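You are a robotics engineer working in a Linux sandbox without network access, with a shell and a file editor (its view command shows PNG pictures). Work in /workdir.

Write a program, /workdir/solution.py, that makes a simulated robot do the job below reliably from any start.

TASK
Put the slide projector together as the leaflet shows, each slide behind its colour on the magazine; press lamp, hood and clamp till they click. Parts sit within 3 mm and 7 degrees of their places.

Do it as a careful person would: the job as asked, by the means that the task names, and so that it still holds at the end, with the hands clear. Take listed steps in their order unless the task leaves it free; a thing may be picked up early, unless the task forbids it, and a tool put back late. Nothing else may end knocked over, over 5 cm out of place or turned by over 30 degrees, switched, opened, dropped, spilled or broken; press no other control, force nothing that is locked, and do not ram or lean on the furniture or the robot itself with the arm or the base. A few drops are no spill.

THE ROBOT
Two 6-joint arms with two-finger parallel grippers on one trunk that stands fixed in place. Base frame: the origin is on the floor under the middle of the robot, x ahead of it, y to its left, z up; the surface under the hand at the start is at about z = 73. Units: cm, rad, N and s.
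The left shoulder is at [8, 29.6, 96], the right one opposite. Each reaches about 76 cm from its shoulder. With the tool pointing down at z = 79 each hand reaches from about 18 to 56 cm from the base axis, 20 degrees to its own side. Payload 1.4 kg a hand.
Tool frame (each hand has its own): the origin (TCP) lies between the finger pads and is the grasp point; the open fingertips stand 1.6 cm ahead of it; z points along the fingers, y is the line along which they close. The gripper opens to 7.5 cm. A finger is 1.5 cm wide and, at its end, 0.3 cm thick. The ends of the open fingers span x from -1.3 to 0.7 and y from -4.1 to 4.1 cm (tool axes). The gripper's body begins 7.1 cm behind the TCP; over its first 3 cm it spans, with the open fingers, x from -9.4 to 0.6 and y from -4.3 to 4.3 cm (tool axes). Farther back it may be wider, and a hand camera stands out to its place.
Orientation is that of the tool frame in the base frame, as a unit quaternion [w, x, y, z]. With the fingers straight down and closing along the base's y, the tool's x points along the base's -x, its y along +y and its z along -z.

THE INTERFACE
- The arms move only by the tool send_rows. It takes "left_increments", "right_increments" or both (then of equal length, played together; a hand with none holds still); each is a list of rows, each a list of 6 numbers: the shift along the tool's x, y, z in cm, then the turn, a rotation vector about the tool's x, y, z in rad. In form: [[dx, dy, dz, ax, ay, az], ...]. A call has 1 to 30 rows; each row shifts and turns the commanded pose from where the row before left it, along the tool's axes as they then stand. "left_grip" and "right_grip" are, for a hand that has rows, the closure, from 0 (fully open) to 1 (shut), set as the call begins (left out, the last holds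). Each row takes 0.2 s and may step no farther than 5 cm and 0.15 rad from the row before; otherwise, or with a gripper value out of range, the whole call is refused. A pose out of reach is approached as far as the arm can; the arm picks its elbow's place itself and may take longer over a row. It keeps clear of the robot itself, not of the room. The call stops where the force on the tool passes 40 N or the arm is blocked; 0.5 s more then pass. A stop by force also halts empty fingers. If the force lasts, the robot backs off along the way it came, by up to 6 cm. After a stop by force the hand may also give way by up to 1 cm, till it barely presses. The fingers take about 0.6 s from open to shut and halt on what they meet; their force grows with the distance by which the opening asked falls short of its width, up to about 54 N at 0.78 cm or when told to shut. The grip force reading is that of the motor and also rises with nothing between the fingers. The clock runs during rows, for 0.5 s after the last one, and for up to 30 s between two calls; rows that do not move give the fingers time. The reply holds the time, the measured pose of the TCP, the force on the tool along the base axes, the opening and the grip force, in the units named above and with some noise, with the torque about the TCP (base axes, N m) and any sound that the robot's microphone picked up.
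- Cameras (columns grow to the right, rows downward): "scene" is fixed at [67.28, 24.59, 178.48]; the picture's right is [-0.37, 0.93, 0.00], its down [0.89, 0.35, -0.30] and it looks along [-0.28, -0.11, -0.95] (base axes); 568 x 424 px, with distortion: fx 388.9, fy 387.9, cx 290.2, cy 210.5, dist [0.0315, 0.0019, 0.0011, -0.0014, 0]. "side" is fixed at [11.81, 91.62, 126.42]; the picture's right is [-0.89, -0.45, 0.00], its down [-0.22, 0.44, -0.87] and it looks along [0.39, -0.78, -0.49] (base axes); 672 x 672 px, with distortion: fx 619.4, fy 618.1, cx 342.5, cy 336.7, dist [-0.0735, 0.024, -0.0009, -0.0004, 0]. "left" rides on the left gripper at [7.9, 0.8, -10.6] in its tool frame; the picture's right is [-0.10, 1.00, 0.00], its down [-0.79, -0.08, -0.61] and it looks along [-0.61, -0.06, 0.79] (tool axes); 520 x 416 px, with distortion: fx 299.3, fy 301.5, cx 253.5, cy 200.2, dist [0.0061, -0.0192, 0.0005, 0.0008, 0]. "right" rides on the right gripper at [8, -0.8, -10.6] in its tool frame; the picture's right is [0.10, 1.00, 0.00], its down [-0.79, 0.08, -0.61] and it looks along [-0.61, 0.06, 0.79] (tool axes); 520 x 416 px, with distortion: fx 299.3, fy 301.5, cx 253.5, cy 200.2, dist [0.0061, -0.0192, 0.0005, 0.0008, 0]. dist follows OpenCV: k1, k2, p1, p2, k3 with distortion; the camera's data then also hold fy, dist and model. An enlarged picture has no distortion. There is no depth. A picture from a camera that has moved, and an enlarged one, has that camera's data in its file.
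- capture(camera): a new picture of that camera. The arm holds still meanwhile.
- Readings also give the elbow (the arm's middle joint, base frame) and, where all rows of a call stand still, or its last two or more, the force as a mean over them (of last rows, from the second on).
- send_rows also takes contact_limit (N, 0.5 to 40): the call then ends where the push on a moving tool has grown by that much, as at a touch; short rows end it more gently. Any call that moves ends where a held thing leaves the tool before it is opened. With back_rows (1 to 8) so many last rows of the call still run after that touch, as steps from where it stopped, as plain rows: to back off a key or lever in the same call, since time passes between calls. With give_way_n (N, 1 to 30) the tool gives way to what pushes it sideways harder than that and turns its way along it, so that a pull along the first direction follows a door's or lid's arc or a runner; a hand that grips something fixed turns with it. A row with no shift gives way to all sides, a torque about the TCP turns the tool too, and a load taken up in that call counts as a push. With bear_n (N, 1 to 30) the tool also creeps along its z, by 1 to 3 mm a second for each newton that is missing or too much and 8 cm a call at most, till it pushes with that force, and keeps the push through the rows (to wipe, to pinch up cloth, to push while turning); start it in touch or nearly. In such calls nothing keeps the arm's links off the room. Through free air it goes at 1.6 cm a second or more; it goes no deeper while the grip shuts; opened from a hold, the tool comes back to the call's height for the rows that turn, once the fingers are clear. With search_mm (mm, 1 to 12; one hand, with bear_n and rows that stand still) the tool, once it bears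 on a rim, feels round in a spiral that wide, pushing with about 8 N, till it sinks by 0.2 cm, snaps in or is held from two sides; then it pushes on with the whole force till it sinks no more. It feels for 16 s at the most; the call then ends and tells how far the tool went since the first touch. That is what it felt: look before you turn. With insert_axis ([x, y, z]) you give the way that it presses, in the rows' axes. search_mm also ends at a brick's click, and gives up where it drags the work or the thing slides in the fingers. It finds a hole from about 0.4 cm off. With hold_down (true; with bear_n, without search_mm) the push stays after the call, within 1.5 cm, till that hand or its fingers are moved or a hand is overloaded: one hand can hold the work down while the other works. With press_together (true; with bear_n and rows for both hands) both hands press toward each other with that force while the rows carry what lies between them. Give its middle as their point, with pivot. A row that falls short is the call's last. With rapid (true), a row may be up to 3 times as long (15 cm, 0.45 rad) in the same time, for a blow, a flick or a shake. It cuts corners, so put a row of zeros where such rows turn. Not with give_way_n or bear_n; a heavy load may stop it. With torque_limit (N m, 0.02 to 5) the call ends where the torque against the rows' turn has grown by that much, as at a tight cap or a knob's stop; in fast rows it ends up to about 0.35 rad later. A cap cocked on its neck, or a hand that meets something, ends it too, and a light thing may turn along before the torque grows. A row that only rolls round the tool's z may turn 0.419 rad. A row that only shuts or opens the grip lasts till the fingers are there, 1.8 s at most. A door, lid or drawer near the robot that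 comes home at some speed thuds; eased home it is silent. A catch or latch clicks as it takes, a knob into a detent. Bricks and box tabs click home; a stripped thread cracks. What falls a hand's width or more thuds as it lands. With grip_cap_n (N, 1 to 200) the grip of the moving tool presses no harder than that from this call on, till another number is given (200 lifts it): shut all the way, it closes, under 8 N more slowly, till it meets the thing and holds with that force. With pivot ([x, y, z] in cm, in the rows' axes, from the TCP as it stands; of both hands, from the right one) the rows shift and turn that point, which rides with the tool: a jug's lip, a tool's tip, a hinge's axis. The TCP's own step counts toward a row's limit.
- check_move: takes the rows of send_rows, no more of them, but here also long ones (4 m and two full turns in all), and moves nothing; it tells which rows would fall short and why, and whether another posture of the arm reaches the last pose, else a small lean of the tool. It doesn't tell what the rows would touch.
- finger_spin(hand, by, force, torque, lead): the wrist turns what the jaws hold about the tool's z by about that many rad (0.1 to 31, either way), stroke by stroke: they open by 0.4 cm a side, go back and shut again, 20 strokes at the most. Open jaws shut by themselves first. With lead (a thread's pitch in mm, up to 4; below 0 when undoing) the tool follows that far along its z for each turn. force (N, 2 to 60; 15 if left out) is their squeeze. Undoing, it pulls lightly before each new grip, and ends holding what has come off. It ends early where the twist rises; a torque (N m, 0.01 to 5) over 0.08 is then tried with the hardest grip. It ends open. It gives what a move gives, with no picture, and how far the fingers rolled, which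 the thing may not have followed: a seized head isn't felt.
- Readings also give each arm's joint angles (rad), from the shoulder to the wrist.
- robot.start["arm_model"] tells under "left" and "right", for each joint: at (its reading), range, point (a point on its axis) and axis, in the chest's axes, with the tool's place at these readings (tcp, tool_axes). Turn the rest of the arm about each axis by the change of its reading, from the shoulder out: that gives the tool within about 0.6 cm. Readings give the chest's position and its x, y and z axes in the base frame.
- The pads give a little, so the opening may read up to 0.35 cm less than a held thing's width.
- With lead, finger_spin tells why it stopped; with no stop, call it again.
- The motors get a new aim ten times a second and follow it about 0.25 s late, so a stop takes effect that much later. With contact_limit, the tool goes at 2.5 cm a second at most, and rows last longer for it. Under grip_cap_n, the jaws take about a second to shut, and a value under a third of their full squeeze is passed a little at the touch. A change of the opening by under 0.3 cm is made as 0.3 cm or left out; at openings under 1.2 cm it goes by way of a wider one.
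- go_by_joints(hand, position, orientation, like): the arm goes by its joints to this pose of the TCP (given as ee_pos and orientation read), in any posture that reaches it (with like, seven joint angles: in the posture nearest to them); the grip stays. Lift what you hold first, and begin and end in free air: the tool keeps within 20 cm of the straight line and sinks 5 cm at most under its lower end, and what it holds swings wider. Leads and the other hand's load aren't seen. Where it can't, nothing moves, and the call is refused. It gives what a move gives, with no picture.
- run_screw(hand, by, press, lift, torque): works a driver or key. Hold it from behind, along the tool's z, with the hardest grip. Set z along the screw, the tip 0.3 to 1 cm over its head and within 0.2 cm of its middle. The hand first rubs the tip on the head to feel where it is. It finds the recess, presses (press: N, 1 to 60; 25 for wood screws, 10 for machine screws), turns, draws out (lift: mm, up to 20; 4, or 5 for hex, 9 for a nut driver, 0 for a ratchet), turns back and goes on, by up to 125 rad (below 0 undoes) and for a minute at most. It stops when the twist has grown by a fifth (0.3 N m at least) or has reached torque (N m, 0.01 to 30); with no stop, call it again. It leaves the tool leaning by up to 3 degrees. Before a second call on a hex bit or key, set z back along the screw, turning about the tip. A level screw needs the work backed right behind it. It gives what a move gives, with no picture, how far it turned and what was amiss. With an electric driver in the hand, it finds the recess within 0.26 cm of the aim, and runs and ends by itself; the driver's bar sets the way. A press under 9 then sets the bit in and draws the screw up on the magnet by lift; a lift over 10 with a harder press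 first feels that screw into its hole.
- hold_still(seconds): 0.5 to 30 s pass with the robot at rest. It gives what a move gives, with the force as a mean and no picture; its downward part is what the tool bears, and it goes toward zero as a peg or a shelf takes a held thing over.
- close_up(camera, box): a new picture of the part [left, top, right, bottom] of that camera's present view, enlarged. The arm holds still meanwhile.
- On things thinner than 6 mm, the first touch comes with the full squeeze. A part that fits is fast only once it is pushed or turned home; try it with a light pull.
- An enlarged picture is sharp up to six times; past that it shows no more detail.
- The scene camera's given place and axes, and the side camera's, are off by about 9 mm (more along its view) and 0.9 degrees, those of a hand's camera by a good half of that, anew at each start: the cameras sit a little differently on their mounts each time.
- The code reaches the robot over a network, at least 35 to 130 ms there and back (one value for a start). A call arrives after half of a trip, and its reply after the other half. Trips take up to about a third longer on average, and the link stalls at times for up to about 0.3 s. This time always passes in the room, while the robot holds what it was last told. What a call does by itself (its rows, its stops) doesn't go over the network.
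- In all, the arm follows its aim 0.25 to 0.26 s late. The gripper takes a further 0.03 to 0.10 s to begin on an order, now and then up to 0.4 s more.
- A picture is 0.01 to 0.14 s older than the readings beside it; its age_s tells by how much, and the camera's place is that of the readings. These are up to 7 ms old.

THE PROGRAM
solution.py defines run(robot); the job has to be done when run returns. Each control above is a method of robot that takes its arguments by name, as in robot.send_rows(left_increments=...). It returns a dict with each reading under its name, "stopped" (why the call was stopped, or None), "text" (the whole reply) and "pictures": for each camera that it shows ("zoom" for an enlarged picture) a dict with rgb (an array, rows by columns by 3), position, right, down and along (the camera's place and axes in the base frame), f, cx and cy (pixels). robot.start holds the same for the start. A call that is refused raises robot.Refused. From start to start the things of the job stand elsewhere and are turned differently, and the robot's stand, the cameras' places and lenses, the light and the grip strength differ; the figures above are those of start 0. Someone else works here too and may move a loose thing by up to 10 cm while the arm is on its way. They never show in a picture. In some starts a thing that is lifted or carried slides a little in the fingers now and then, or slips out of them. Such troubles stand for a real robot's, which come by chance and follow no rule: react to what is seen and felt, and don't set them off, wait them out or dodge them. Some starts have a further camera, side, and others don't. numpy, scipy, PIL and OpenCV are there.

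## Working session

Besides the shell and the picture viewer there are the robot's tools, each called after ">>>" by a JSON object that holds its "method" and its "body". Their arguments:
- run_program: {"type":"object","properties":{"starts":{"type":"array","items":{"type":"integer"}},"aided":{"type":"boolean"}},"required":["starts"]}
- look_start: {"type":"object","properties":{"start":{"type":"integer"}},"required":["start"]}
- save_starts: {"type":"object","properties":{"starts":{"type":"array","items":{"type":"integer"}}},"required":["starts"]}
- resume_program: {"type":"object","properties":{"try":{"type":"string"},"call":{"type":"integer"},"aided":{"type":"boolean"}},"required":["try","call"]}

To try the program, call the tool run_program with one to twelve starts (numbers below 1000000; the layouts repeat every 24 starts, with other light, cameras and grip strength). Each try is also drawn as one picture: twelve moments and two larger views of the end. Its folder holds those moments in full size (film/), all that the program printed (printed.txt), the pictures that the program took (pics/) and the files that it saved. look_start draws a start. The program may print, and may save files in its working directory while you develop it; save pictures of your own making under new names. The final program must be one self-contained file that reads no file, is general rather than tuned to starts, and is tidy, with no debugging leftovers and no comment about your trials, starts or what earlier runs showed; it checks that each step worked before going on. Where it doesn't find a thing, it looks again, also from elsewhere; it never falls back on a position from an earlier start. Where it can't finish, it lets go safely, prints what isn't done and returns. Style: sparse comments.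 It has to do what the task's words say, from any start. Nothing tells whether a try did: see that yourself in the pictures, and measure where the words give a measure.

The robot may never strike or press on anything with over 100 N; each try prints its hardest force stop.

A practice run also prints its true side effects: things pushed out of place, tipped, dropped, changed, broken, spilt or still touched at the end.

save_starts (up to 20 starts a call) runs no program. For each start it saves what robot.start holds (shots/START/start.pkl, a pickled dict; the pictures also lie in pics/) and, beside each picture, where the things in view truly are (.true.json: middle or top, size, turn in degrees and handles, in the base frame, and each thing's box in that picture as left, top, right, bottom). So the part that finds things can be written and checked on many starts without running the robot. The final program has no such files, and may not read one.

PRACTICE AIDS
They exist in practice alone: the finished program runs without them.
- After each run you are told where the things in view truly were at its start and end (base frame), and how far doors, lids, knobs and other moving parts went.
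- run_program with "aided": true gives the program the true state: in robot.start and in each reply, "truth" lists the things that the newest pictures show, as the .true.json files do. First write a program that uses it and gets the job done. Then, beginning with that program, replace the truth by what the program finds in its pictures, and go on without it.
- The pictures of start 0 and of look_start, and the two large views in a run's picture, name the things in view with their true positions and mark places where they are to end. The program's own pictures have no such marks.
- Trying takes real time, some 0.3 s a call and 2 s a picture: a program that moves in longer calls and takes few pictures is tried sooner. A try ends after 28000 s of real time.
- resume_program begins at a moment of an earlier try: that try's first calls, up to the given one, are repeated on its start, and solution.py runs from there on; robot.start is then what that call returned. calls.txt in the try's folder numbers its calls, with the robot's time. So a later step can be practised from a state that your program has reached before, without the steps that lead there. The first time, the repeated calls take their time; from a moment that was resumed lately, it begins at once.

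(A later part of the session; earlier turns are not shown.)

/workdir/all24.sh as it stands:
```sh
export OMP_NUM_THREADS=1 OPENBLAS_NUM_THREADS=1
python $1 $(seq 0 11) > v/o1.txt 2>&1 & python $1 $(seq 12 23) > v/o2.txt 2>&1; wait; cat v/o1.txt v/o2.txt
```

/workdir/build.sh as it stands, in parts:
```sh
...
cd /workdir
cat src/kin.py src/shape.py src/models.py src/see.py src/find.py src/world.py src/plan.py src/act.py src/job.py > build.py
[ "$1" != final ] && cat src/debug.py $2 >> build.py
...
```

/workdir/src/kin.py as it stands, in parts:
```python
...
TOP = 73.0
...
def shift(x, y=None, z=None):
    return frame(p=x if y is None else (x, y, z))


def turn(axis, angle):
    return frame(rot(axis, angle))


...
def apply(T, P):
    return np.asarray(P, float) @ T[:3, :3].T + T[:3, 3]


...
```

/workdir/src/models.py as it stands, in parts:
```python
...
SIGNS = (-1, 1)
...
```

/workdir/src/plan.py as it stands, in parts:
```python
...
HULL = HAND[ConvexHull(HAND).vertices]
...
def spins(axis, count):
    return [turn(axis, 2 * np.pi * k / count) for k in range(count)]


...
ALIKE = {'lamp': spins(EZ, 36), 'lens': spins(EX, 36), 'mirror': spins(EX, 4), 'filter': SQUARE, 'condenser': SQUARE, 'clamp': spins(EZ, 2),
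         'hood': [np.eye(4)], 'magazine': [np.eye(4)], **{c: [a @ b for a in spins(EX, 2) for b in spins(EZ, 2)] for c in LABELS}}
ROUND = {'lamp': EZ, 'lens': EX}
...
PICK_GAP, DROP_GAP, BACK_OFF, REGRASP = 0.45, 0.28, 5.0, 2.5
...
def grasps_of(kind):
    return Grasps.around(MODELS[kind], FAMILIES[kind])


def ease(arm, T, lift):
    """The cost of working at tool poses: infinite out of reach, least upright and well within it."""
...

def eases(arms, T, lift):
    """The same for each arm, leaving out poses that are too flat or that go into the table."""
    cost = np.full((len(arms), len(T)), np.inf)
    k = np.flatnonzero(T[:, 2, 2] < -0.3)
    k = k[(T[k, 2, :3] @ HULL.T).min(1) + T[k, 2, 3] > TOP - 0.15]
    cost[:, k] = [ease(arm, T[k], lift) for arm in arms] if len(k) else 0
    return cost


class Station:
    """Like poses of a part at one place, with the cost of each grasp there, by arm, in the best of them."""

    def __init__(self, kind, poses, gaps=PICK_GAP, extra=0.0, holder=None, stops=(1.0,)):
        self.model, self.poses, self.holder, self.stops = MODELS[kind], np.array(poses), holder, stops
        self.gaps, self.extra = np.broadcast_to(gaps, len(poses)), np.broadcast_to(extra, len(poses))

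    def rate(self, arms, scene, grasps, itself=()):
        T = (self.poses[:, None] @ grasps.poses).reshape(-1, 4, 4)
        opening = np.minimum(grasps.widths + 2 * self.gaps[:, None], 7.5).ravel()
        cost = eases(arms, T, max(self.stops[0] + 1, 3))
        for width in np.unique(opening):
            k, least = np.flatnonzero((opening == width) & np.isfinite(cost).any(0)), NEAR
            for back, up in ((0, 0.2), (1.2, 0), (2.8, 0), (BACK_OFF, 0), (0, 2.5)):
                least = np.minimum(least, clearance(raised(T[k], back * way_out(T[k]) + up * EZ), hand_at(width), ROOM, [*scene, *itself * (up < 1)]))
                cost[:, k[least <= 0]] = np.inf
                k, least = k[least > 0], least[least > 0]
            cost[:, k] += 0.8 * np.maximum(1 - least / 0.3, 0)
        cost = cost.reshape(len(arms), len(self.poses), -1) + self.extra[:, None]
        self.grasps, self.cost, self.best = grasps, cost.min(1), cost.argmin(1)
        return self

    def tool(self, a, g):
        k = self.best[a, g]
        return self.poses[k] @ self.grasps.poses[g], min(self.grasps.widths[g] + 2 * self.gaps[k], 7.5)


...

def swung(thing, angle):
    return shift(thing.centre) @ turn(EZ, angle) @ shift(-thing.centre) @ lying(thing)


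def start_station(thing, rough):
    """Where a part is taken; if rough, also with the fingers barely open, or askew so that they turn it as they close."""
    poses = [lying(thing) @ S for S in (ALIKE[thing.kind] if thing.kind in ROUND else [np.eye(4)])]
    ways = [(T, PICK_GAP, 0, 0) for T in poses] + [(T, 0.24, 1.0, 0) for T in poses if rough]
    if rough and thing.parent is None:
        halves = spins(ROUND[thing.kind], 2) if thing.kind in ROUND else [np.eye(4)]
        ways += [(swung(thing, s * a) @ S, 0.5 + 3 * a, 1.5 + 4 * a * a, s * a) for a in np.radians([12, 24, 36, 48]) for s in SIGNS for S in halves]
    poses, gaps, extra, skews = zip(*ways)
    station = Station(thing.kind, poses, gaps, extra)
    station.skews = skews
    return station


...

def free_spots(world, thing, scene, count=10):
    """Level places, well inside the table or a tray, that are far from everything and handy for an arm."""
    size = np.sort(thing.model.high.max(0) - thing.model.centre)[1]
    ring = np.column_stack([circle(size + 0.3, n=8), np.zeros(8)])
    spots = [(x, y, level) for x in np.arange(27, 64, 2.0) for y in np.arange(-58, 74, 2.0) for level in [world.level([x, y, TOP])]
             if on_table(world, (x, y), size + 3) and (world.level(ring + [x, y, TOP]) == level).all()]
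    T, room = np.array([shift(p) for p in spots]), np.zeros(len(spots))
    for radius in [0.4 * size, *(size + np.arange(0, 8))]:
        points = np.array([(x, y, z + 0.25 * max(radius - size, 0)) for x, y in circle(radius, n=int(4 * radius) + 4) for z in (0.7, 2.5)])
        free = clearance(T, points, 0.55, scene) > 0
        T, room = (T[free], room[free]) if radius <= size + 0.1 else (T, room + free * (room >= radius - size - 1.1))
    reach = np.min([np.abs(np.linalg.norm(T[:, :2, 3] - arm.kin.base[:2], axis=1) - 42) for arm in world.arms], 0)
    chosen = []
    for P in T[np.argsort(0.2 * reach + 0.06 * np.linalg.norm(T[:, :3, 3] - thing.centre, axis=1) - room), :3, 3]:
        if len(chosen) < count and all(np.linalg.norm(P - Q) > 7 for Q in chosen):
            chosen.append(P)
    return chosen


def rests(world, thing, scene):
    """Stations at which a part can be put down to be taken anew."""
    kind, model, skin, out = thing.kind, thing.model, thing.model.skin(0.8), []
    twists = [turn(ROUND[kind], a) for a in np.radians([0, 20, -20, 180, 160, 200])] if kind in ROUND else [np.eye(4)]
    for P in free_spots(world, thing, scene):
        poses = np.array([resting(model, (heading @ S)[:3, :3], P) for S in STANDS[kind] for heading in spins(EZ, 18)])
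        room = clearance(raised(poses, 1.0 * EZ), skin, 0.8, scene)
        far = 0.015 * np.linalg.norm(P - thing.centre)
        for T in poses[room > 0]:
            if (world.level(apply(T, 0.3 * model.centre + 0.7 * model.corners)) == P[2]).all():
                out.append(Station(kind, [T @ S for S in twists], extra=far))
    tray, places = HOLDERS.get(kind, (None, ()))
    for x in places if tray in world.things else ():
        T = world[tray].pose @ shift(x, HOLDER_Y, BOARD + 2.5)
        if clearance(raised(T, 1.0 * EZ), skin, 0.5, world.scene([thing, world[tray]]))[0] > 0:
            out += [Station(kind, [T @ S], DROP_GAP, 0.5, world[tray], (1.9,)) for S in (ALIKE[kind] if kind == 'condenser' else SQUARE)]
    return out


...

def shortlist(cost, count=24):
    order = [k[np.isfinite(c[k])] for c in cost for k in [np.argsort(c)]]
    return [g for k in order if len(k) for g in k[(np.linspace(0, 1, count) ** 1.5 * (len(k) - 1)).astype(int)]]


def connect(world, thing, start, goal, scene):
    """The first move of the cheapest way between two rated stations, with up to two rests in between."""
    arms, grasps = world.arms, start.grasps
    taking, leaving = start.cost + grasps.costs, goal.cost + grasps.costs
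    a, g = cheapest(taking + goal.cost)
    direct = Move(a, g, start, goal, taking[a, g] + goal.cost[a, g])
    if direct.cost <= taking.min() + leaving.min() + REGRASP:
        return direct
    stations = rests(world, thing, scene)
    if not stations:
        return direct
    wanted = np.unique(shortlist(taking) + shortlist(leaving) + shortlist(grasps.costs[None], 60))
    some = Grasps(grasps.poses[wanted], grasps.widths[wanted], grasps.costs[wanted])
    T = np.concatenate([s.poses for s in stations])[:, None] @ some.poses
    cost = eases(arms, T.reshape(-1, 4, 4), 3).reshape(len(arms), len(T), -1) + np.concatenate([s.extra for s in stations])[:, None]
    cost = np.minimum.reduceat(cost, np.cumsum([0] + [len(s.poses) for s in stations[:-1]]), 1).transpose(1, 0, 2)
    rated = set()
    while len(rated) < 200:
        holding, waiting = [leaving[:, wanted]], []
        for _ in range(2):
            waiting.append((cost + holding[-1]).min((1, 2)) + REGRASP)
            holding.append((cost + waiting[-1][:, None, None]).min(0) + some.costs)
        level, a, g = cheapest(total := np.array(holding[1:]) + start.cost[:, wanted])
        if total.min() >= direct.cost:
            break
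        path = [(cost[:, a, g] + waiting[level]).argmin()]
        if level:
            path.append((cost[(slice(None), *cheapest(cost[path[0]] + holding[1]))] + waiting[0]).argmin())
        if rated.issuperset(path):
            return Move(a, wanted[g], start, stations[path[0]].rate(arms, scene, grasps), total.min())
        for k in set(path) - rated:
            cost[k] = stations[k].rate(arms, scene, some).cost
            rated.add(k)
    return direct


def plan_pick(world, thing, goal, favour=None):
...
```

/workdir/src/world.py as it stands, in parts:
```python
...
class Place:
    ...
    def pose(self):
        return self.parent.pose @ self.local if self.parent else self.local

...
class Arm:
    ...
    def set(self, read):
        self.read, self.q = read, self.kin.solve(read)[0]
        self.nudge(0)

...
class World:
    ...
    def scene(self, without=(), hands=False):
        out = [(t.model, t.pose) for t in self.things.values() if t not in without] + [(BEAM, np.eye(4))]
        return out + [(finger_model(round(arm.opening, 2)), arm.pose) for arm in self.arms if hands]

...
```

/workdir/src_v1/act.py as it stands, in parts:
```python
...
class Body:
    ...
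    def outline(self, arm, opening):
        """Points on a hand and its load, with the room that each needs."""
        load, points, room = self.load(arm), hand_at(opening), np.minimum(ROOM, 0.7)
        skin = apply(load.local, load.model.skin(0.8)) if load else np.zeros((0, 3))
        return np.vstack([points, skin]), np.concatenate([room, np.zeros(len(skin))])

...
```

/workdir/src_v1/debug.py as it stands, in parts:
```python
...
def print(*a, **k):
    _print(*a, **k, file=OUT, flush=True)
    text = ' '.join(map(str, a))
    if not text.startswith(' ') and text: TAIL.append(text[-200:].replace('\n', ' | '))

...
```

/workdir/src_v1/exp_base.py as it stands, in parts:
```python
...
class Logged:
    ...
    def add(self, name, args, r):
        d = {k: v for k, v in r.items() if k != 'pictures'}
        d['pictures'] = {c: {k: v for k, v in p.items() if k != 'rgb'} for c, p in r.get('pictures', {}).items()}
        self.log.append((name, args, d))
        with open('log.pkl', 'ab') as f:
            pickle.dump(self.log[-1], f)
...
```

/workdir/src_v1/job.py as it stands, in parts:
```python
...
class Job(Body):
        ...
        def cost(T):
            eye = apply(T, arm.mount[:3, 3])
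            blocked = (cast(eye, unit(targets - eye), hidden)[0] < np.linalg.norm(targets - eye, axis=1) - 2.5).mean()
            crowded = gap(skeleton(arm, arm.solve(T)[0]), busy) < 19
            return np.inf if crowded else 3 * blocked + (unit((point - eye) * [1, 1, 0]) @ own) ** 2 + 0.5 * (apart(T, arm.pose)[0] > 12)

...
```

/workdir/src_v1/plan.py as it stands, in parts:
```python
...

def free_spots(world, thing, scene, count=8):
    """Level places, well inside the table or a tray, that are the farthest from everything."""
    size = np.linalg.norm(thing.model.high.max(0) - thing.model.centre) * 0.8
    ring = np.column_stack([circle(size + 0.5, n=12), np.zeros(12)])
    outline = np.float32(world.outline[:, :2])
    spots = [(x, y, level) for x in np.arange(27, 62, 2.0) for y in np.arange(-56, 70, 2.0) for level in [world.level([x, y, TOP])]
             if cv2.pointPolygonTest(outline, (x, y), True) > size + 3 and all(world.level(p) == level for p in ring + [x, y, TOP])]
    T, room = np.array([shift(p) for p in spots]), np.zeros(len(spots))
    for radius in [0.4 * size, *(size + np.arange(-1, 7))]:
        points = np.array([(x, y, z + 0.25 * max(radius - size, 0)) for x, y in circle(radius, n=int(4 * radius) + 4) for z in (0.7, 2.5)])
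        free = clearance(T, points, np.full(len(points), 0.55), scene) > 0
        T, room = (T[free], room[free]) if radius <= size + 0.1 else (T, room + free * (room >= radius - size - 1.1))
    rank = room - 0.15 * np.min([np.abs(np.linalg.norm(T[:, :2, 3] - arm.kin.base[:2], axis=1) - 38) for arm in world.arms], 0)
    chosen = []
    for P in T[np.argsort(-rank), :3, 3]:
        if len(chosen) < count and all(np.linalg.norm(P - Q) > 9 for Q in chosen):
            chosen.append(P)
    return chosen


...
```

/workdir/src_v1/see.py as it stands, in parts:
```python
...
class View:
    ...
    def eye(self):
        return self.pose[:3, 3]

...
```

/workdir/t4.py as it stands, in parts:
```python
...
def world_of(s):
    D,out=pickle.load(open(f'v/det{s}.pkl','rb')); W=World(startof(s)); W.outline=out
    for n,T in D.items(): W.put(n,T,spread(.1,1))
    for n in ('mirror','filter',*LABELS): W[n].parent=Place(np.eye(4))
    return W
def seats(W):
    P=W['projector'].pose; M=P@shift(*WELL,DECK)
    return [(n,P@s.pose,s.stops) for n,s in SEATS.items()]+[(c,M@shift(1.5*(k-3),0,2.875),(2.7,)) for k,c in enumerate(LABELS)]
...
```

```bash
cd /workdir && cat > t6.py <<'EOF'
from t4 import *
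name=sys.argv[1]
for s in map(int,sys.argv[2:]):
    W=world_of(s); P=W['projector']
    X=float(os.environ.get('X',99)); edge=W.outline[:,0].min()
    d=max(X-P.local[0,3], edge+1-apply(P.pose,P.model.points)[:,0].min())
    P.local=shift(min(d,0),0,0)@P.local
    for n,G,stops in seats(W):
        t=W[n]
        if n==name: break
        t.local=G
    goal=Station(t.kind,[G@S for S in ALIKE[t.kind]],DROP_GAP,stops=stops)
    print(s,'at',t.centre,'axes z-comp',t.pose[2,:3],'yaw x,y,z',np.degrees(np.arctan2(t.pose[1,:3],t.pose[0,:3])).round())
    for k in range(3):
        m=plan_pick(W,t,goal)
        tilt=lambda st: np.degrees(np.arccos(-st.tool(m.a,m.g)[0][2,2]))
        print('   start n',np.isfinite(m.first.cost).sum(1),'goal n',np.isfinite(goal.cost).sum(1),f"{'LR'[m.a]} w={m.first.grasps.widths[m.g]} cost={m.cost:.1f} ({m.first.cost[m.a,m.g]:.1f}+{m.first.grasps.costs[m.g]:.1f}+{m.second.cost[m.a,m.g]:.1f}) tilts {tilt(m.first):.0f}>{tilt(m.second):.0f}",m.second.poses[0][:3,3],m.second.poses[0][2,:3])
        if not np.isfinite(m.cost): print('   spots',np.array(free_spots(W,t,W.scene([t])))[:,:2].astype(int).tolist())
        if m.second is goal or not np.isfinite(m.cost): break
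        t.local=m.second.poses[m.second.best[m.a,m.g]]
EOF
export OMP_NUM_THREADS=1; X=42 python t6.py clamp 3 4 13 14 18 21 23 | cut -c1-200;  X=42 python t6.py lens 22
```

```text
3 at [ 67.665 -18.323  73.914] axes z-comp [-0.976  0.207  0.063] yaw x,y,z [-164. -147.  123.]
   start n [ 0 10] goal n [184 224] L w=5.38 cost=inf (inf+0.1+inf) tilts 12>90 [45.97   2.615 78.062] [0.    0.002 1.   ]
   spots [[61, -24], [47, 44], [37, 58], [55, 38], [61, 14], [61, 6], [45, 56], [53, 48], [59, 26], [61, -2]]
4 at [ 59.717 -28.259  75.412] axes z-comp [ 0.06  -0.065 -0.996] yaw x,y,z [ -10. -100.   38.]
   start n [  0 191] goal n [124 334] L w=5.38 cost=inf (inf+0.1+inf) tilts 93>90 [48.199 -1.666 78.07 ] [-0.005  0.004  1.   ]
   spots [[39, -4], [53, 38], [41, 54], [63, -28], [63, -6], [61, 26], [59, 34], [63, 12], [63, 4], [49, 52]]
13 at [ 60.343 -39.324  74.459] axes z-comp [-0.987  0.037 -0.156] yaw x,y,z [118.  41. -49.]
   start n [  0 116] goal n [88  4] L w=5.38 cost=inf (inf+0.1+inf) tilts 9>90 [56.563  7.623 78.375] [-0.001 -0.001  1.   ]
   spots [[43, 50], [39, 56], [39, 14], [51, 48], [47, 56], [63, -12], [39, 64], [59, 46], [55, 54], [47, 64]]
14 at [ 65.016 -40.795  74.018] axes z-comp [-0.999  0.026  0.042] yaw x,y,z [118. 176.  86.]
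   start n [ 0 38] goal n [30 16] L w=5.38 cost=inf (inf+0.1+inf) tilts 3>90 [57.741  4.029 78.364] [-0.001  0.003  1.   ]
   spots [[63, -36], [43, 50], [41, 58], [51, 50], [49, 16], [41, -12], [49, 58], [45, 64], [59, 50], [41, 16]]
18 at [ 57.912 -20.398  74.736] axes z-comp [-0.951 -0.123 -0.285] yaw x,y,z [   9. -103.  165.]
   start n [  0 235] goal n [208 156] L w=5.38 cost=inf (inf+0.1+inf) tilts 18>90 [47.359  7.441 77.986] [-0.002 -0.005  1.   ]
   spots [[63, -20], [63, 12], [63, 20], [63, 4], [39, 62], [63, 28], [55, 48], [47, 62], [63, 44], [61, 52]]
21 at [ 61.535 -40.293  74.224] axes z-comp [ 0.094 -0.033 -0.995] yaw x,y,z [ -64. -154.  -45.]
   start n [  0 216] goal n [ 98 294] R w=0.7 cost=13.4 (2.8+1.5+1.6) tilts 35>60 [ 55.556 -31.212  75.03 ] [-1.  0.  0.]
   start n [  0 160] goal n [ 98 294] R w=5.38 cost=4.6 (0.0+0.1+0.1) tilts 15>15 [ 53.327 -34.144  75.03 ] [-1.  0.  0.]
   start n [  0 328] goal n [ 98 294] R w=5.38 cost=0.8 (0.2+0.1+0.5) tilts 37>53 [44.911 -7.745 78.127] [-0.01  -0.005  1.   ]
23 at [ 69.627 -27.79   74.08 ] axes z-comp [-0.975  0.221  0.011] yaw x,y,z [129. 132.  42.]
   start n [ 0 18] goal n [314 260] R w=0.7 cost=11.2 (2.4+1.5+2.1) tilts 47>45 [46.057 22.368 74.23 ] [-1.  0.  0.]
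   start n [149   2] goal n [314 260] L w=5.38 cost=1.9 (0.7+0.1+1.1) tilts 22>67 [41.674  6.191 78.296] [0.003 0.002 1.   ]
22 at [77.726 -7.497 75.226] axes z-comp [0.033 0.023 0.999] yaw x,y,z [ 160. -110.   15.]
   start n [0 0] goal n [ 38 116] L w=3.82 cost=inf (inf+0.1+inf) tilts 17>15 [52.956 -6.957 79.296] [0.004 0.005 1.   ]
   spots [[45, 48], [59, 34], [45, 56], [53, 48], [61, 46], [53, 56], [45, 64], [61, 54], [53, 64], [45, 72]]
```

```bash
cd /workdir && python - <<'EOF'
s=open('src/plan.py').read()
a=s.index('    reach = np.min([np.abs(np.linalg.norm(T[:, :2, 3] - arm.kin.base'); b=s.index('def rests(')
s=s[:a]+'''    spots, chosen = T[:, :3, 3], []
    for n, arm in enumerate(world.arms):
        reach = np.linalg.norm(spots[:, :2] - arm.kin.base[:2], axis=1)
        for P in spots[np.argsort(np.maximum(reach - 50, 0) ** 2 / 25 + np.maximum(34 - reach, 0) + 0.08 * np.linalg.norm(spots - thing.centre, axis=1) - room)]:
            if len(chosen) < count * (n + 1) and all(np.linalg.norm(P - Q) > 5 for Q in chosen):
                chosen.append(P)
    return chosen


'''+s[b:]
s=s.replace("def free_spots(world, thing, scene, count=10)","def free_spots(world, thing, scene, count=8)")
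s=s.replace("halves = spins(ROUND[thing.kind], 2) if thing.kind in ROUND else [np.eye(4)]\n","")
s=s.replace("        ways += [(swung(thing, s * a) @ S, 0.5 + 3 * a, 1.5 + 4 * a * a, s * a) for a in np.radians([12, 24, 36, 48]) for s in SIGNS for S in halves]",
"ways += [(swung(thing, s * a) @ S, 0.5 + 3 * a, 1.5 + 4 * a * a, s * a) for a in np.radians([12, 24, 36, 48]) for s in SIGNS for S in twists(thing.kind)]")
s=s.replace("    twists = [turn(ROUND[kind], a) for a in np.radians([0, 20, -20, 180, 160, 200])] if kind in ROUND else [np.eye(4)]\n","")
s=s.replace("for S in twists], extra","for S in twists(kind)], extra")
s=s.replace("def swung(","""def twists(kind):
    return [turn(ROUND[kind], a) for a in np.radians([0, 25, -25, 180, 155, 205])] if kind in ROUND else [np.eye(4)]


def swung(""")
open('src/plan.py','w').write(s)
EOF
sed -n '/^def start_station/,/^def resting/p' src/plan.py; X=42 bash all24.sh t4.py
```

```text
def start_station(thing, rough):
    """Where a part is taken; if rough, also with the fingers barely open, or askew so that they turn it as they close."""
    poses = [lying(thing) @ S for S in (ALIKE[thing.kind] if thing.kind in ROUND else [np.eye(4)])]
    ways = [(T, PICK_GAP, 0, 0) for T in poses] + [(T, 0.24, 1.0, 0) for T in poses if rough]
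    if rough and thing.parent is None:
        ways += [(swung(thing, s * a) @ S, 0.5 + 3 * a, 1.5 + 4 * a * a, s * a) for a in np.radians([12, 24, 36, 48]) for s in SIGNS for S in twists(thing.kind)]
    poses, gaps, extra, skews = zip(*ways)
    station = Station(thing.kind, poses, gaps, extra)
    station.skews = skews
    return station


def resting(model, R, P):
0 x=42  lamp*5.1 clam*4.3 7s
1 x=42  clam*5.6 3s
2 x=42  lamp*3.7 3s
3 x=42  clam*6.5 3s
4 x=44  lamp*4.2 hood3.4 CLAM: 4s
5 x=49  lamp*4.2 hood*~13.6 lens~3.5 clam*6.3 4s
6 x=50  lamp*4.7 cond*4.3 clam*6.6 maga*3.9 4s
7 x=50  lens*6.3 clam*7.8 3s
8 x=42  lamp*4.2 hood*3.7 4s
9 x=42  lamp*4.4 clam*5.5 4s
10 x=42  lamp*5.4 cond*4.6 clam*8.2 5s
11 x=44  lamp*4.1 clam*5.9 3s
12 x=42  lamp*5.4 7s
13 x=50  LAMP:s lens*4.8 CLAM: 6s
14 x=49  hood*4.4 lens*5.8 CLAM: 6s
15 x=42  lamp*4.1 3s
16 x=42  lamp*5.1 hood~7.2 3s
17 x=42  lamp*3.9 3s
18 x=44  cond*5.8 hood~7.2 lens*7.7 clam*6.7 4s
19 x=42  lamp*4.6 hood*3.9 clam*5.1 3s
20 x=50  lamp*4.8 cond*3.5 clam*7.1 3s
21 x=42  lamp*6.0 hood~4.8 clam*~13.3 5s
22 x=50  lamp*5.4 hood3.8 LENS:s 2s
23 x=49  hood~5.7 lens3.6 clam*~15.8 maga*6.9 3s
```

```bash
cd /workdir && cat > t16.py <<'EOF'
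from t4 import *
name=sys.argv[1]
for s in map(int,sys.argv[2:]):
    W=world_of(s); P=W['projector']
    X=float(os.environ.get('X',99)); edge=W.outline[:,0].min()
    d=max(X-P.local[0,3], edge+1-apply(P.pose,P.model.points)[:,0].min())
    P.local=shift(min(d,0),0,0)@P.local
    for n,G,stops in seats(W):
        t=W[n]
        if n==name: break
        t.local=G
    goal=Station(t.kind,[G@S for S in ALIKE[t.kind]],DROP_GAP,stops=stops)
    sc=W.scene([t]); g=grasps_of(t.kind); goal.rate(W.arms,sc,g); st=start_station(t,True).rate(W.arms,sc,g,[(t.model,t.pose)])
    R=rests(W,t,sc); print(s,len(R),'proj',P.pose[:2,3],'edge',edge)
    spots={}
    for r in R:
        r.rate(W.arms,sc,g); key=tuple(apply(r.poses[0],t.model.centre)[:2].round().astype(int))
        v=spots.setdefault(key,np.zeros(5,int))
        v+=[1,*np.isfinite(r.cost).any(1),np.isfinite(r.cost+st.cost).any(),np.isfinite(r.cost+goal.cost).any()]
    for k,v in spots.items(): print('  ',[int(x) for x in k],'n,L,R,from start,to goal',v)
    C=np.array([r.cost for r in R]); H=goal.cost+g.costs
    for l in range(4):
        H=np.minimum(H,(C+((C+H).min((1,2))+REGRASP)[:,None,None]).min(0)+g.costs); print('  level',l+1,(H+st.cost).min())
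EOF
export OMP_NUM_THREADS=1; (X=42 python t16.py clamp 13 4 > v/o1.txt &  X=42 python t16.py clamp 14 23 > v/o2.txt; wait); cat v/o1.txt v/o2.txt
```

```text
13 864 proj [50.491  0.564] edge 33.97530344619648
   [39, 14] n,L,R,from start,to goal [72 72 72 11 18]
   [53, 46] n,L,R,from start,to goal [72 72  0  0 18]
   [47, 48] n,L,R,from start,to goal [72 72  0  0 18]
   [41, 48] n,L,R,from start,to goal [72 72  0  0 18]
   [51, 52] n,L,R,from start,to goal [72 72  0  0 18]
   [45, 54] n,L,R,from start,to goal [72 72  0  0 18]
   [39, 54] n,L,R,from start,to goal [72 72  0  0 18]
   [49, 58] n,L,R,from start,to goal [72 72  0  0 18]
   [55, -12] n,L,R,from start,to goal [72 22 72 16 12]
   [61, -12] n,L,R,from start,to goal [72  0 68 11 12]
   [49, -14] n,L,R,from start,to goal [24 12 24  4  6]
   [39, -14] n,L,R,from start,to goal [6 6 6 1 2]
   [39, 8] n,L,R,from start,to goal [8 8 8 0 4]
   [45, 14] n,L,R,from start,to goal [72 72 54  8 18]
   [51, 14] n,L,R,from start,to goal [24 24 10  1  8]
   [57, 16] n,L,R,from start,to goal [10 10  4  0  4]
  level 1 inf
  level 2 11.062125969595552
  level 3 11.062125969595552
  level 4 11.062125969595552
4 768 proj [43.983  6.642] edge 33.82641636193887
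   [57, 36] n,L,R,from start,to goal [72 72  0  0 18]
   [61, 26] n,L,R,from start,to goal [72 72  0  0 18]
   [53, 40] n,L,R,from start,to goal [72 72  0  0 18]
   [39, -4] n,L,R,from start,to goal [30 30 30 10 16]
   [61, 32] n,L,R,from start,to goal [72 72  0  0 18]
   [61, 18] n,L,R,from start,to goal [72 66  0  0 16]
   [59, 42] n,L,R,from start,to goal [72 72  0  0 18]
   [51, 52] n,L,R,from start,to goal [72 72  0  0 18]
   [63, -28] n,L,R,from start,to goal [72  0 72  8 30]
   [59, -24] n,L,R,from start,to goal [26  0 26  6  8]
   [57, -30] n,L,R,from start,to goal [18  0 18  6  6]
   [63, -6] n,L,R,from start,to goal [72 16 58  5 20]
   [57, -8] n,L,R,from start,to goal [30 12 30  4 12]
   [39, 4] n,L,R,from start,to goal [16 16 16  7  8]
  level 1 inf
  level 2 9.381273981635943
  level 3 9.381273981635943
  level 4 9.381273981635943
14 1000 proj [49.061  0.685] edge 34.02913412744389
   [51, 50] n,L,R,from start,to goal [72 72  0  0 18]
   [45, 50] n,L,R,from start,to goal [72 72  0  0 18]
   [53, 16] n,L,R,from start,to goal [72 72 16  2 14]
   [41, 54] n,L,R,from start,to goal [72 72  0  0 18]
   [49, 56] n,L,R,from start,to goal [72 72  0  0 18]
   [57, 50] n,L,R,from start,to goal [72 72  0  0 16]
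   [45, 60] n,L,R,from start,to goal [72 72  0  0 18]
   [59, 16] n,L,R,from start,to goal [72 72  2  0 12]
   [63, -36] n,L,R,from start,to goal [72  0 70 20  8]
   [57, -36] n,L,R,from start,to goal [40  0 40  6 10]
   [61, -30] n,L,R,from start,to goal [72  0 72 21  8]
   [41, -12] n,L,R,from start,to goal [72 72 72 21 18]
   [53, -12] n,L,R,from start,to goal [24 12 24  4  6]
   [47, -12] n,L,R,from start,to goal [60 52 60 12 14]
   [59, -14] n,L,R,from start,to goal [12  4 12  3  2]
   [39, 16] n,L,R,from start,to goal [72 72 70 14 18]
  level 1 inf
  level 2 11.011393797163668
  level 3 11.011393797163668
  level 4 11.011393797163668
23 778 proj [49.427 11.298] edge 34.00995611087294
   [55, 42] n,L,R,from start,to goal [72 72  0  0 26]
   [61, 38] n,L,R,from start,to goal [72 72  0  0 22]
   [63, 32] n,L,R,from start,to goal [72 72  0  0 22]
   [45, 56] n,L,R,from start,to goal [72 72  0  0 30]
   [51, 56] n,L,R,from start,to goal [72 72  0  0 22]
   [59, 46] n,L,R,from start,to goal [72 72  0  0 22]
   [41, 60] n,L,R,from start,to goal [72 72  0  0 30]
   [47, 62] n,L,R,from start,to goal [72 72  0  0 26]
   [63, -18] n,L,R,from start,to goal [72  0 70 12 18]
   [49, -2] n,L,R,from start,to goal [22 22 22  1  8]
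   [43, -2] n,L,R,from start,to goal [14 14 14  2  4]
   [57, -2] n,L,R,from start,to goal [30 12 28  2 12]
   [63, -2] n,L,R,from start,to goal [56 16 48  2 18]
   [47, 16] n,L,R,from start,to goal [8 8 8 0 4]
  level 1 inf
  level 2 14.599264305281462
  level 3 14.599264305281462
  level 4 14.599264305281462
```

```bash
cd /workdir && python - <<'EOF'
s=open('src/plan.py').read()
a=s.index('def shortlist('); b=s.index('def connect(')
s=s[:a]+'''def shortlist(grasps, stations, ends):
    """For each turn of the tool, the grasps that best suit a way of resting together with another one or with an end."""
    ways = {tuple(s.poses[0][2, :3].round(1)): s for s in stations}.values()
    T = [s.poses[:, None] @ grasps.poses for s in ways]
    low = [(P[..., 2, :3] @ HULL.T).min(-1) + P[..., 2, 3] - (s.model.points @ s.poses[0][2, :3]).min() - s.poses[0][2, 3] for s, P in zip(ways, T)]
    stands = [np.where((h > -0.05) & (P[..., 2, 2] < -0.3), 3 * np.maximum(0.3 - h, 0), np.inf).min(0) for h, P in zip(low, T)]
    turns = np.unique(np.column_stack([grasps.poses[:, :3, 1:3].reshape(-1, 6), grasps.widths]).round(2) + 0.0, axis=0, return_inverse=True)[1].ravel()
    wanted = []
    for first, second in product(stands, [*stands, *ends]):
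        cost = first + second + grasps.costs
        order = np.argsort(cost)[:np.isfinite(cost).sum()]
        wanted.append(order[np.unique(turns[order], return_index=True)[1]])
    return np.unique(np.concatenate(wanted))


'''+s[b:]
s=s.replace("wanted = np.unique(shortlist(taking) + shortlist(leaving) + shortlist(grasps.costs[None], 60))","wanted = shortlist(grasps, stations, [*start.cost, *goal.cost])")
s=s.replace("    if not stations:\n","    if not stations or not np.isfinite(taking.min() + leaving.min()):\n")
s=s.replace("    if direct.cost <= taking.min() + leaving.min() + REGRASP:","    if direct.cost <= taking.min() + leaving.min() + REGRASP:")
s=s.replace("    if not stations or not np.isfinite(taking.min() + leaving.min()):\n","    if not stations:\n")
s=s.replace('''    T = np.concatenate([s.poses for s in stations])[:, None] @ some.poses
    cost = eases(arms, T.reshape(-1, 4, 4), 3).reshape(len(arms), len(T), -1) + np.concatenate([s.extra for s in stations])[:, None]
    cost = np.minimum.reduceat(cost, np.cumsum([0] + [len(s.poses) for s in stations[:-1]]), 1).transpose(1, 0, 2)
    rated = set()
    while len(rated) < 200:''','''    cost, rated = np.float32([s.estimate(arms, some).min(1) for s in stations]), set()
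    while True:''')
s=s.replace('''        if total.min() >= direct.cost:
            break
''','''        if total.min() >= direct.cost - 0.2:
            return direct
''').replace('''            rated.add(k)
    return direct
''','''            rated.add(k)
''')
s=s.replace('''    def rate(self, arms, scene, grasps, itself=()):
        T = (self.poses[:, None] @ grasps.poses).reshape(-1, 4, 4)
        opening = np.minimum(grasps.widths + 2 * self.gaps[:, None], 7.5).ravel()
        cost = eases(arms, T, max(self.stops[0] + 1, 3))
''','''    def estimate(self, arms, grasps):
        """Costs by arm, pose and grasp, with nothing in the way but the table."""
        T = (self.poses[:, None] @ grasps.poses).reshape(-1, 4, 4)
        cost, k = np.full((len(arms), len(T)), np.inf), np.flatnonzero(T[:, 2, 2] < -0.3)
        k = k[(T[k, 2, :3] @ HULL.T).min(1) + T[k, 2, 3] > TOP - 0.15]
        cost[:, k] = [ease(arm, T[k], max(self.stops[0] + 1, 3)) for arm in arms] if len(k) else 0
        return cost.reshape(len(arms), len(self.poses), -1) + self.extra[:, None]

    def rate(self, arms, scene, grasps, itself=()):
        T = (self.poses[:, None] @ grasps.poses).reshape(-1, 4, 4)
        opening = np.minimum(grasps.widths + 2 * self.gaps[:, None], 7.5).ravel()
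        cost = self.estimate(arms, grasps).reshape(len(arms), -1)
''').replace("        cost = cost.reshape(len(arms), len(self.poses), -1) + self.extra[:, None]\n        self.grasps","        cost = cost.reshape(len(arms), len(self.poses), -1)\n        self.grasps")
a=s.index('def eases('); b=s.index('class Station:')
s=s[:a]+s[b:]
open('src/plan.py','w').write(s)
EOF
X=44 bash all24.sh t4.py
```

```text
0 x=44  lamp*5.0 clam*3.8 9s
1 x=44  hood~3.3 clam*6.1 4s
2 x=44  lamp*3.7 4s
3 x=44  lamp*4.1 clam*7.2 5s
4 x=44  lamp*4.2 hood3.4 clam*9.4 5s
5 x=49  lamp*4.2 hood*~13.3 lens~3.5 clam*5.9 4s
6 x=50  lamp*4.7 cond*4.2 clam*6.4 maga*3.9 6s
7 x=50  lens*6.3 clam*10.2 4s
8 x=44  lamp*4.2 hood*3.8 4s
9 x=44  clam*5.7 3s
10 x=44  lamp*5.4 cond*4.5 clam*5.1 7s
11 x=44  lamp*4.1 clam*5.3 4s
12 x=44  lamp*5.3 8s
13 x=50  LAMP:s lens*4.8 clam*11.1 8s
14 x=49  hood*4.4 lens*6.0 clam*11.3 9s
15 x=44  lamp*3.7 3s
16 x=44  lamp*5.0 hood~7.2 4s
17 x=44  lamp*4.0 3s
18 x=44  cond*5.2 hood~7.4 lens*7.9 clam*8.3 7s
19 x=44  lamp*5.2 hood*3.9 clam*5.1 4s
20 x=50  lamp*4.7 cond*3.5 clam*7.1 5s
21 x=44  lamp*6.1 hood~4.8 clam*9.0 5s
22 x=50  lamp*5.4 hood3.8 LENS:s 3s
23 x=49  hood~5.7 lens3.6 clam*~14.9 maga*6.9 5s
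```

```bash
cd /workdir && cat ov.py; grep -l Replay *.py; sed -n '/== green/,$p' runs/017_start15/trace.txt | cut -c1-220 | grep -v '^    #' | head -30
```

```text
# ov.py RUN cols n... : overlays of believed poses on the pictures taken at calls n  ->  v/a.png
from lib import *
def allviews(run):
    V={}
    with open(run+'/views.pkl','rb') as f:
        while True:
            try: x=pickle.load(f); V[x[0]]=x[1:]
            except EOFError: return V
def picsof(run):
    L=loadlog(run); files=sorted(glob.glob(run+'/pics/*_zoom.json')); key={}
    for f in files:
        d=json.load(open(f)); key[(round(d['cx'],1),round(d['cy'],1),*np.round(d['position'],1))]=f[:-5]
    out={}
    for i,(n,a,r) in enumerate(L):
        if n=='close_up':
            d=r['pictures']['zoom']; k=(round(float(d['cx']),1),round(float(d['cy']),1),*np.round(d['position'],1))
            if k in key: out[i]=key[k]
    return out
if __name__=='__main__':
    run=sys.argv[1]; V=allviews(run); P=picsof(run); ims=[]; S=float(os.environ.get('S',1.2))
    for n in map(int,sys.argv[3:]):
        if n not in P: print('no pic',n); continue
        pose,things,arms=V[n]; view=View(loadpic(P[n]),pose)
        items=[(MODELS[k.rstrip(' 12')],T) for k,T in things.items() if k!='leaflet']
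        if os.environ.get('RAW'): items=[]
        ims.append(draw(view,items,[(finger_model(round(o,2)),T) for T,o in arms],S,flip=True,spacing=4,label=str(n)))
    cv2.imwrite('v/a.png',tile(ims,int(sys.argv[2])))
build.py
solution.py
== green (call 327)
  approach
  plan green R g=414 w=0.3 cost=0.36 tilts 22>23  0.9s
    @329 r   slide tra 0.57/666/c2 d=0.25,0.4;   projector 0.65/48/c1 d=0.11,0.2;  *green 0.47/107/c1 d=0.03,1.3
  plan green R g=414 w=0.3 cost=-0.05 tilts 21>23  0.9s
  pick
    @331 r   slide tra 0.53/730/c2 d=0.13,0.1;   projector 0.58/43/c1 d=0.05,0.1;  *green 0.51/98/c0 d=0.03,0.1
  set_in
  post_witness
    @337 r   projector 0.41/269/c1 d=0.23,0.4;   magazine 0.56/707/c2 d=0.11,0.3;   hood 0.77/600/c1 d=0.03,0.1;   optics tr 0.59/131/c4 d=0.54,0.4;  *green 0.56/104/c1 d=0.10,1.8
    @340 r   magazine 0.58/900/c1 d=0.10,0.3;   projector 0.43/366/c1 d=0.04,0.1;   hood 0.77/511/c1 d=0.02,0.0;   optics tr 0.58/122/c3 d=0.12,0.1;  *green!! 0.40/95/c1 d=0.00,0.0
Traceback (most recent call last):
  File "solution.py", line 1920, in run
    Job(LOG).run()
    ~~~~~~~~~~~~^^
  File "solution.py", line 1839, in run
    self.fit_part(name, seat)
    ~~~~~~~~~~~~~^^^^^^^^^^^^
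  File "solution.py", line 1885, in wrapper
    out = plain(self, *a, **k)
  File "solution.py", line 1820, in fit_part
    self.set_in(arm, thing, pose, holder, seat.stops if final else (1.0,), 0.7 if seat.catch else 0.3)
    ~~~~~~~~~~~^^^^^^^^^^^^^^^^^^^^^^^^^^^^^^^^^^^^^^^^^^^^^^^^^^^^^^^^^^^^^^^^^^^^^^^^^^^^^^^^^^^^^^^
  File "solution.py", line 1885, in wrapper
    out = plain(self, *a, **k)
  File "solution.py", line 1746, in set_in
    watch()
    ~~~~~^^
  File "solution.py", line 1730, in watch
    raise Trouble(f'the {thing.name} is not seen in the hand')
```

```bash
cd /workdir && grep -n "^def tile" -A8 dev.py; S=1.3 python ov.py runs/017_start15 3 331 337 340 && cp v/a.png v/b.png && RAW=1 S=1.3 python ov.py runs/017_start15 3 331 337 340 && python -c "
import cv2,numpy as np
cv2.imwrite('v/a.png',np.vstack([cv2.imread('v/b.png'),cv2.imread('v/a.png')]))"
```

```text
32:def tile(ims, cols):
33-    H = max(i.shape[0] for i in ims); W = max(i.shape[1] for i in ims)
34-    M = np.zeros((H * -(-len(ims) // cols), W * cols, 3), np.uint8)
35-    for k, i in enumerate(ims): M[k // cols * H:k // cols * H + i.shape[0], k % cols * W:k % cols * W + i.shape[1]] = i
36-    return M
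```

View /workdir/v/a.png

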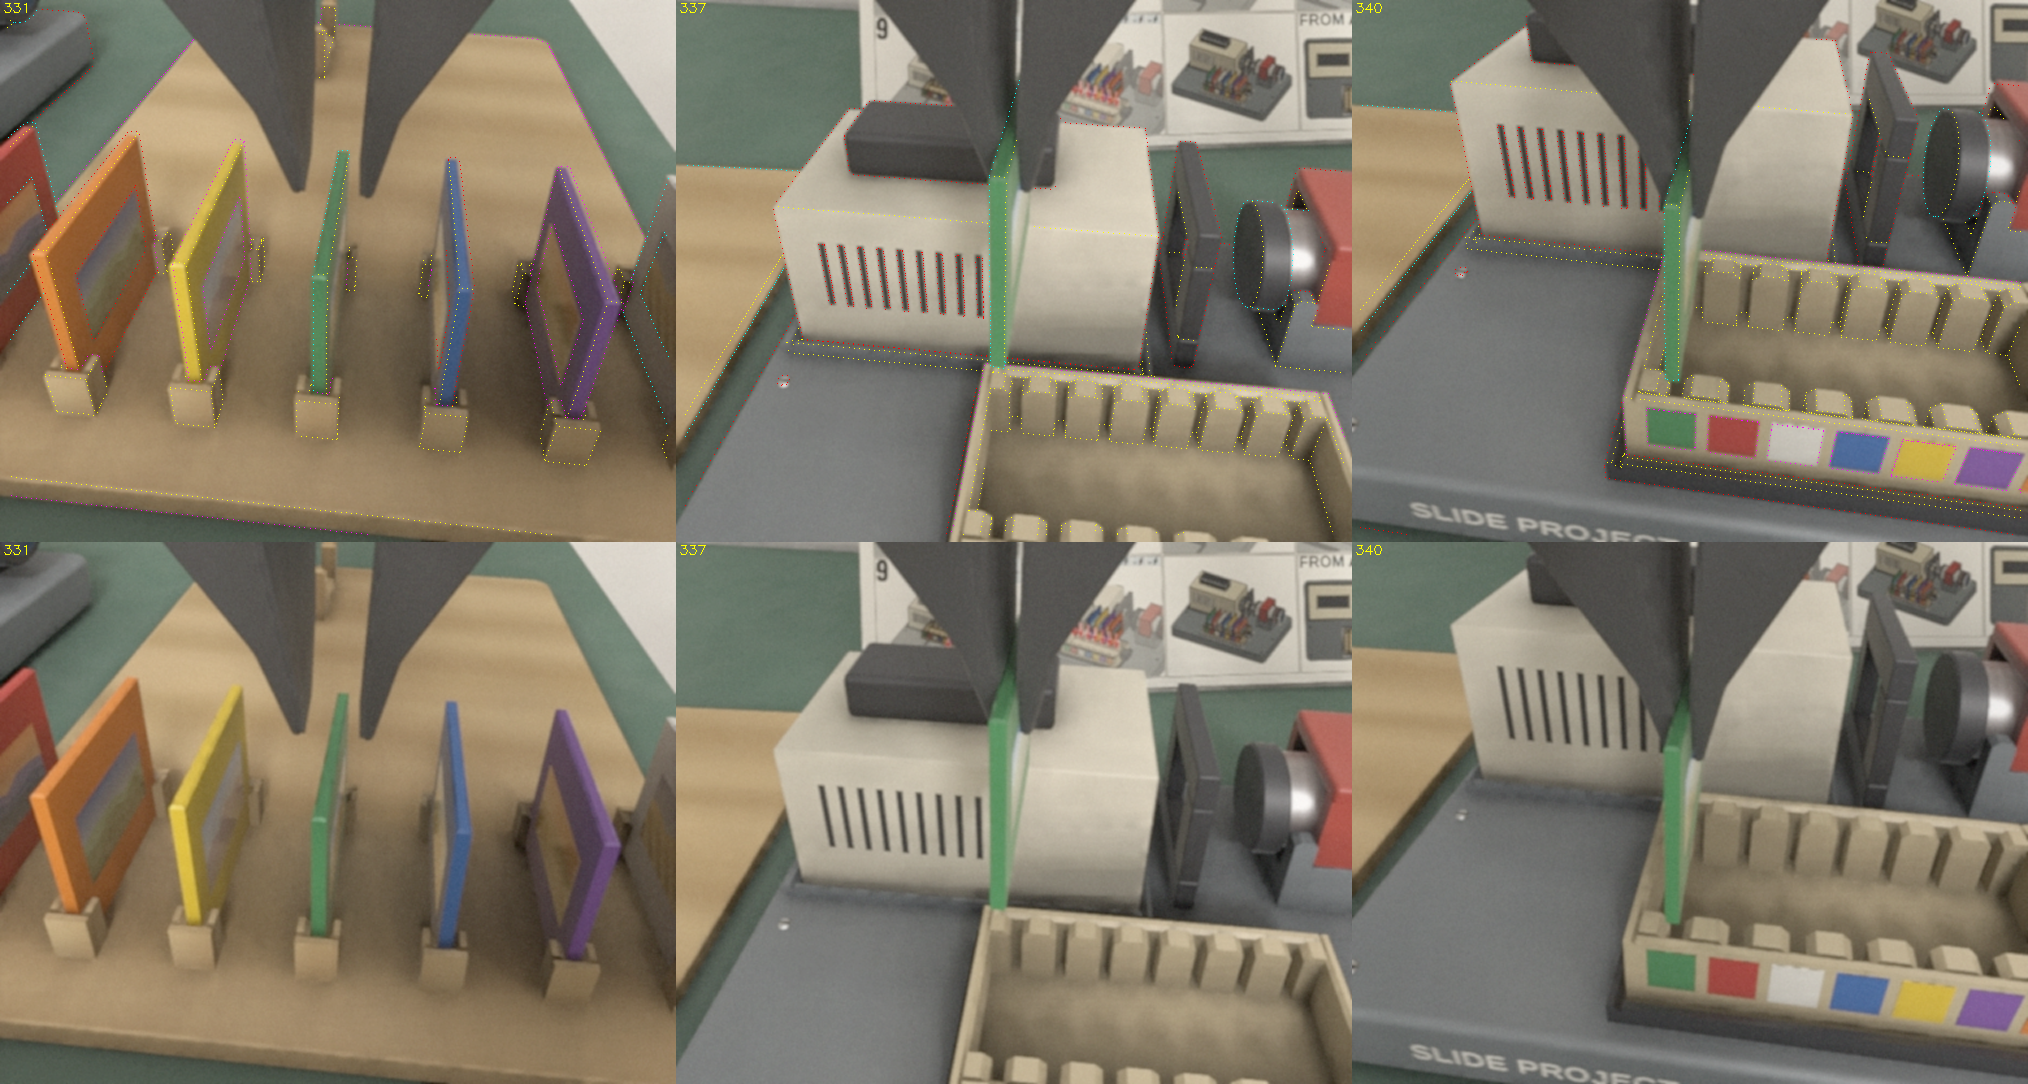

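```bash
cd /workdir && grep '^    #' runs/017_start8/trace.txt | tail -5 | cut -c1-330; grep -E "op=0\.[0-9]+/[0-9]{2}|op=[1-9]\.[0-9]+/[0-9]{2}" runs/017_start15/trace.txt | awk '{for(i=1;i<=NF;i++) if($i ~ /^op=/) print $i}' | awk -F'[=/]' '{k=sprintf("%.1f",$2); n[k]++; s[k]+=$2; f[k]+=$3} END{for(k in n) printf "%s n=%d %.3f %.1fN\n",k,n[k],s[k]/n[k],f[k]/n[k]}' | sort -n; grep -n "misfit" runs/017_start15/trace.txt; ls runs; sed -n 1,200p runs/017_start15/printed.txt | tail -5 | cut -c1-300
```

```text
    #30 t=75.6 l n=20 [35.72, 12.27, 78.09] F[0.6, 0.0, -0.6] op=3.12/0.0 
    #32 t=80.7 l n=21 [36.18, 12.94, 75.36] F[1.0, 0.9, 0.2] op=3.12/0.0 
    #33 t=82.0 l n=2 [36.29, 12.85, 75.39] F[0.4, -0.4, 0.4] op=2.12/31.2 
    #34 t=83.2 l n=3 [36.15, 12.88, 77.29] F[-0.4, 0.4, -1.0] op=2.12/31.1 
    #35 t=85.4 l n=8 [36.13, 13.06, 85.9] F[-1.6, 1.0, 0.1] op=0.0/16.7 stopped in row 8 (left hand): the held thing left the tool; the commanded pose is now the measured one stopped in row 8 (left hand): the held thing left the tool; the commanded pose is now the measured one
0.0 n=36 0.000 23.9N
0.2 n=15 0.250 30.2N
0.3 n=9 0.340 29.5N
0.5 n=11 0.530 30.3N
2.1 n=20 2.110 26.6N
3.0 n=16 2.980 25.7N
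3.7 n=11 3.690 27.2N
4.9 n=22 4.930 26.6N
5.2 n=9 5.150 28.2N
104:lamp misfit (np.float64(0.08532766434885439), np.float64(0.047312872402100734)) [-7.89  3.99  3.06] 0
140:mirror misfit (np.float64(0.07098451425243302), np.float64(0.009227943812932418)) [-11.05   3.99   6.25] 0
176:condenser 1 misfit (np.float64(0.10883843599538867), np.float64(0.03498603788698995)) [-4.91  3.94  6.32] 0
213:condenser 2 misfit (np.float64(0.12313953680019576), np.float64(0.011597409661496768)) [-0.68  4.08  6.25] 0
248:filter misfit (np.float64(0.08290035118939142), np.float64(0.013147306986107886)) [-2.81  4.08  6.32] 0
320:hood misfit (np.float64(0.15601422766219572), np.float64(0.012889827291444117)) [-5.75  3.93  3.13] 0
363:lens misfit (np.float64(0.060668958714898), np.float64(0.005815522408628315)) [8.95 4.01 6.35] 0
421:clamp misfit (np.float64(0.7284341511962319), np.float64(0.025326657038445836)) [8.67 4.58 4.86] 0
453:magazine misfit (np.float64(0.03767501535937008), np.float64(0.004799110427809662)) [ 0.98 -4.82  3.  ] 0
003_start0
004_start0
005_start0
006_start0
007_start15
008_start2
009_start0
009_start1
009_start10
009_start11
009_start2
009_start3
009_start4
009_start5
009_start6
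009_start7
009_start8
009_start9
010_start12
010_start13
010_start14
010_start15
010_start16
010_start17
010_start18
010_start19
010_start20
010_start21
010_start22
010_start23
011_start2
011_start8
012_start2
012_start8
013_start8
014_start15
014_start8
015_start15
015_start3
015_start8
016_start2
017_start15
017_start8
magazine misfit (np.float64(0.03767501535937008), np.float64(0.004799110427809662)) [ 0.98 -4.82  3.  ] 0
== green (call 327)
 1746, in set_in |     watch() |     ~~~~~^^ |   File "solution.py", line 1730, in watch |     raise Trouble(f'the {thing.name} is not seen in the hand') | <run_path>.Trouble: the green is not seen in the hand | 
cpu 82.089096546
```

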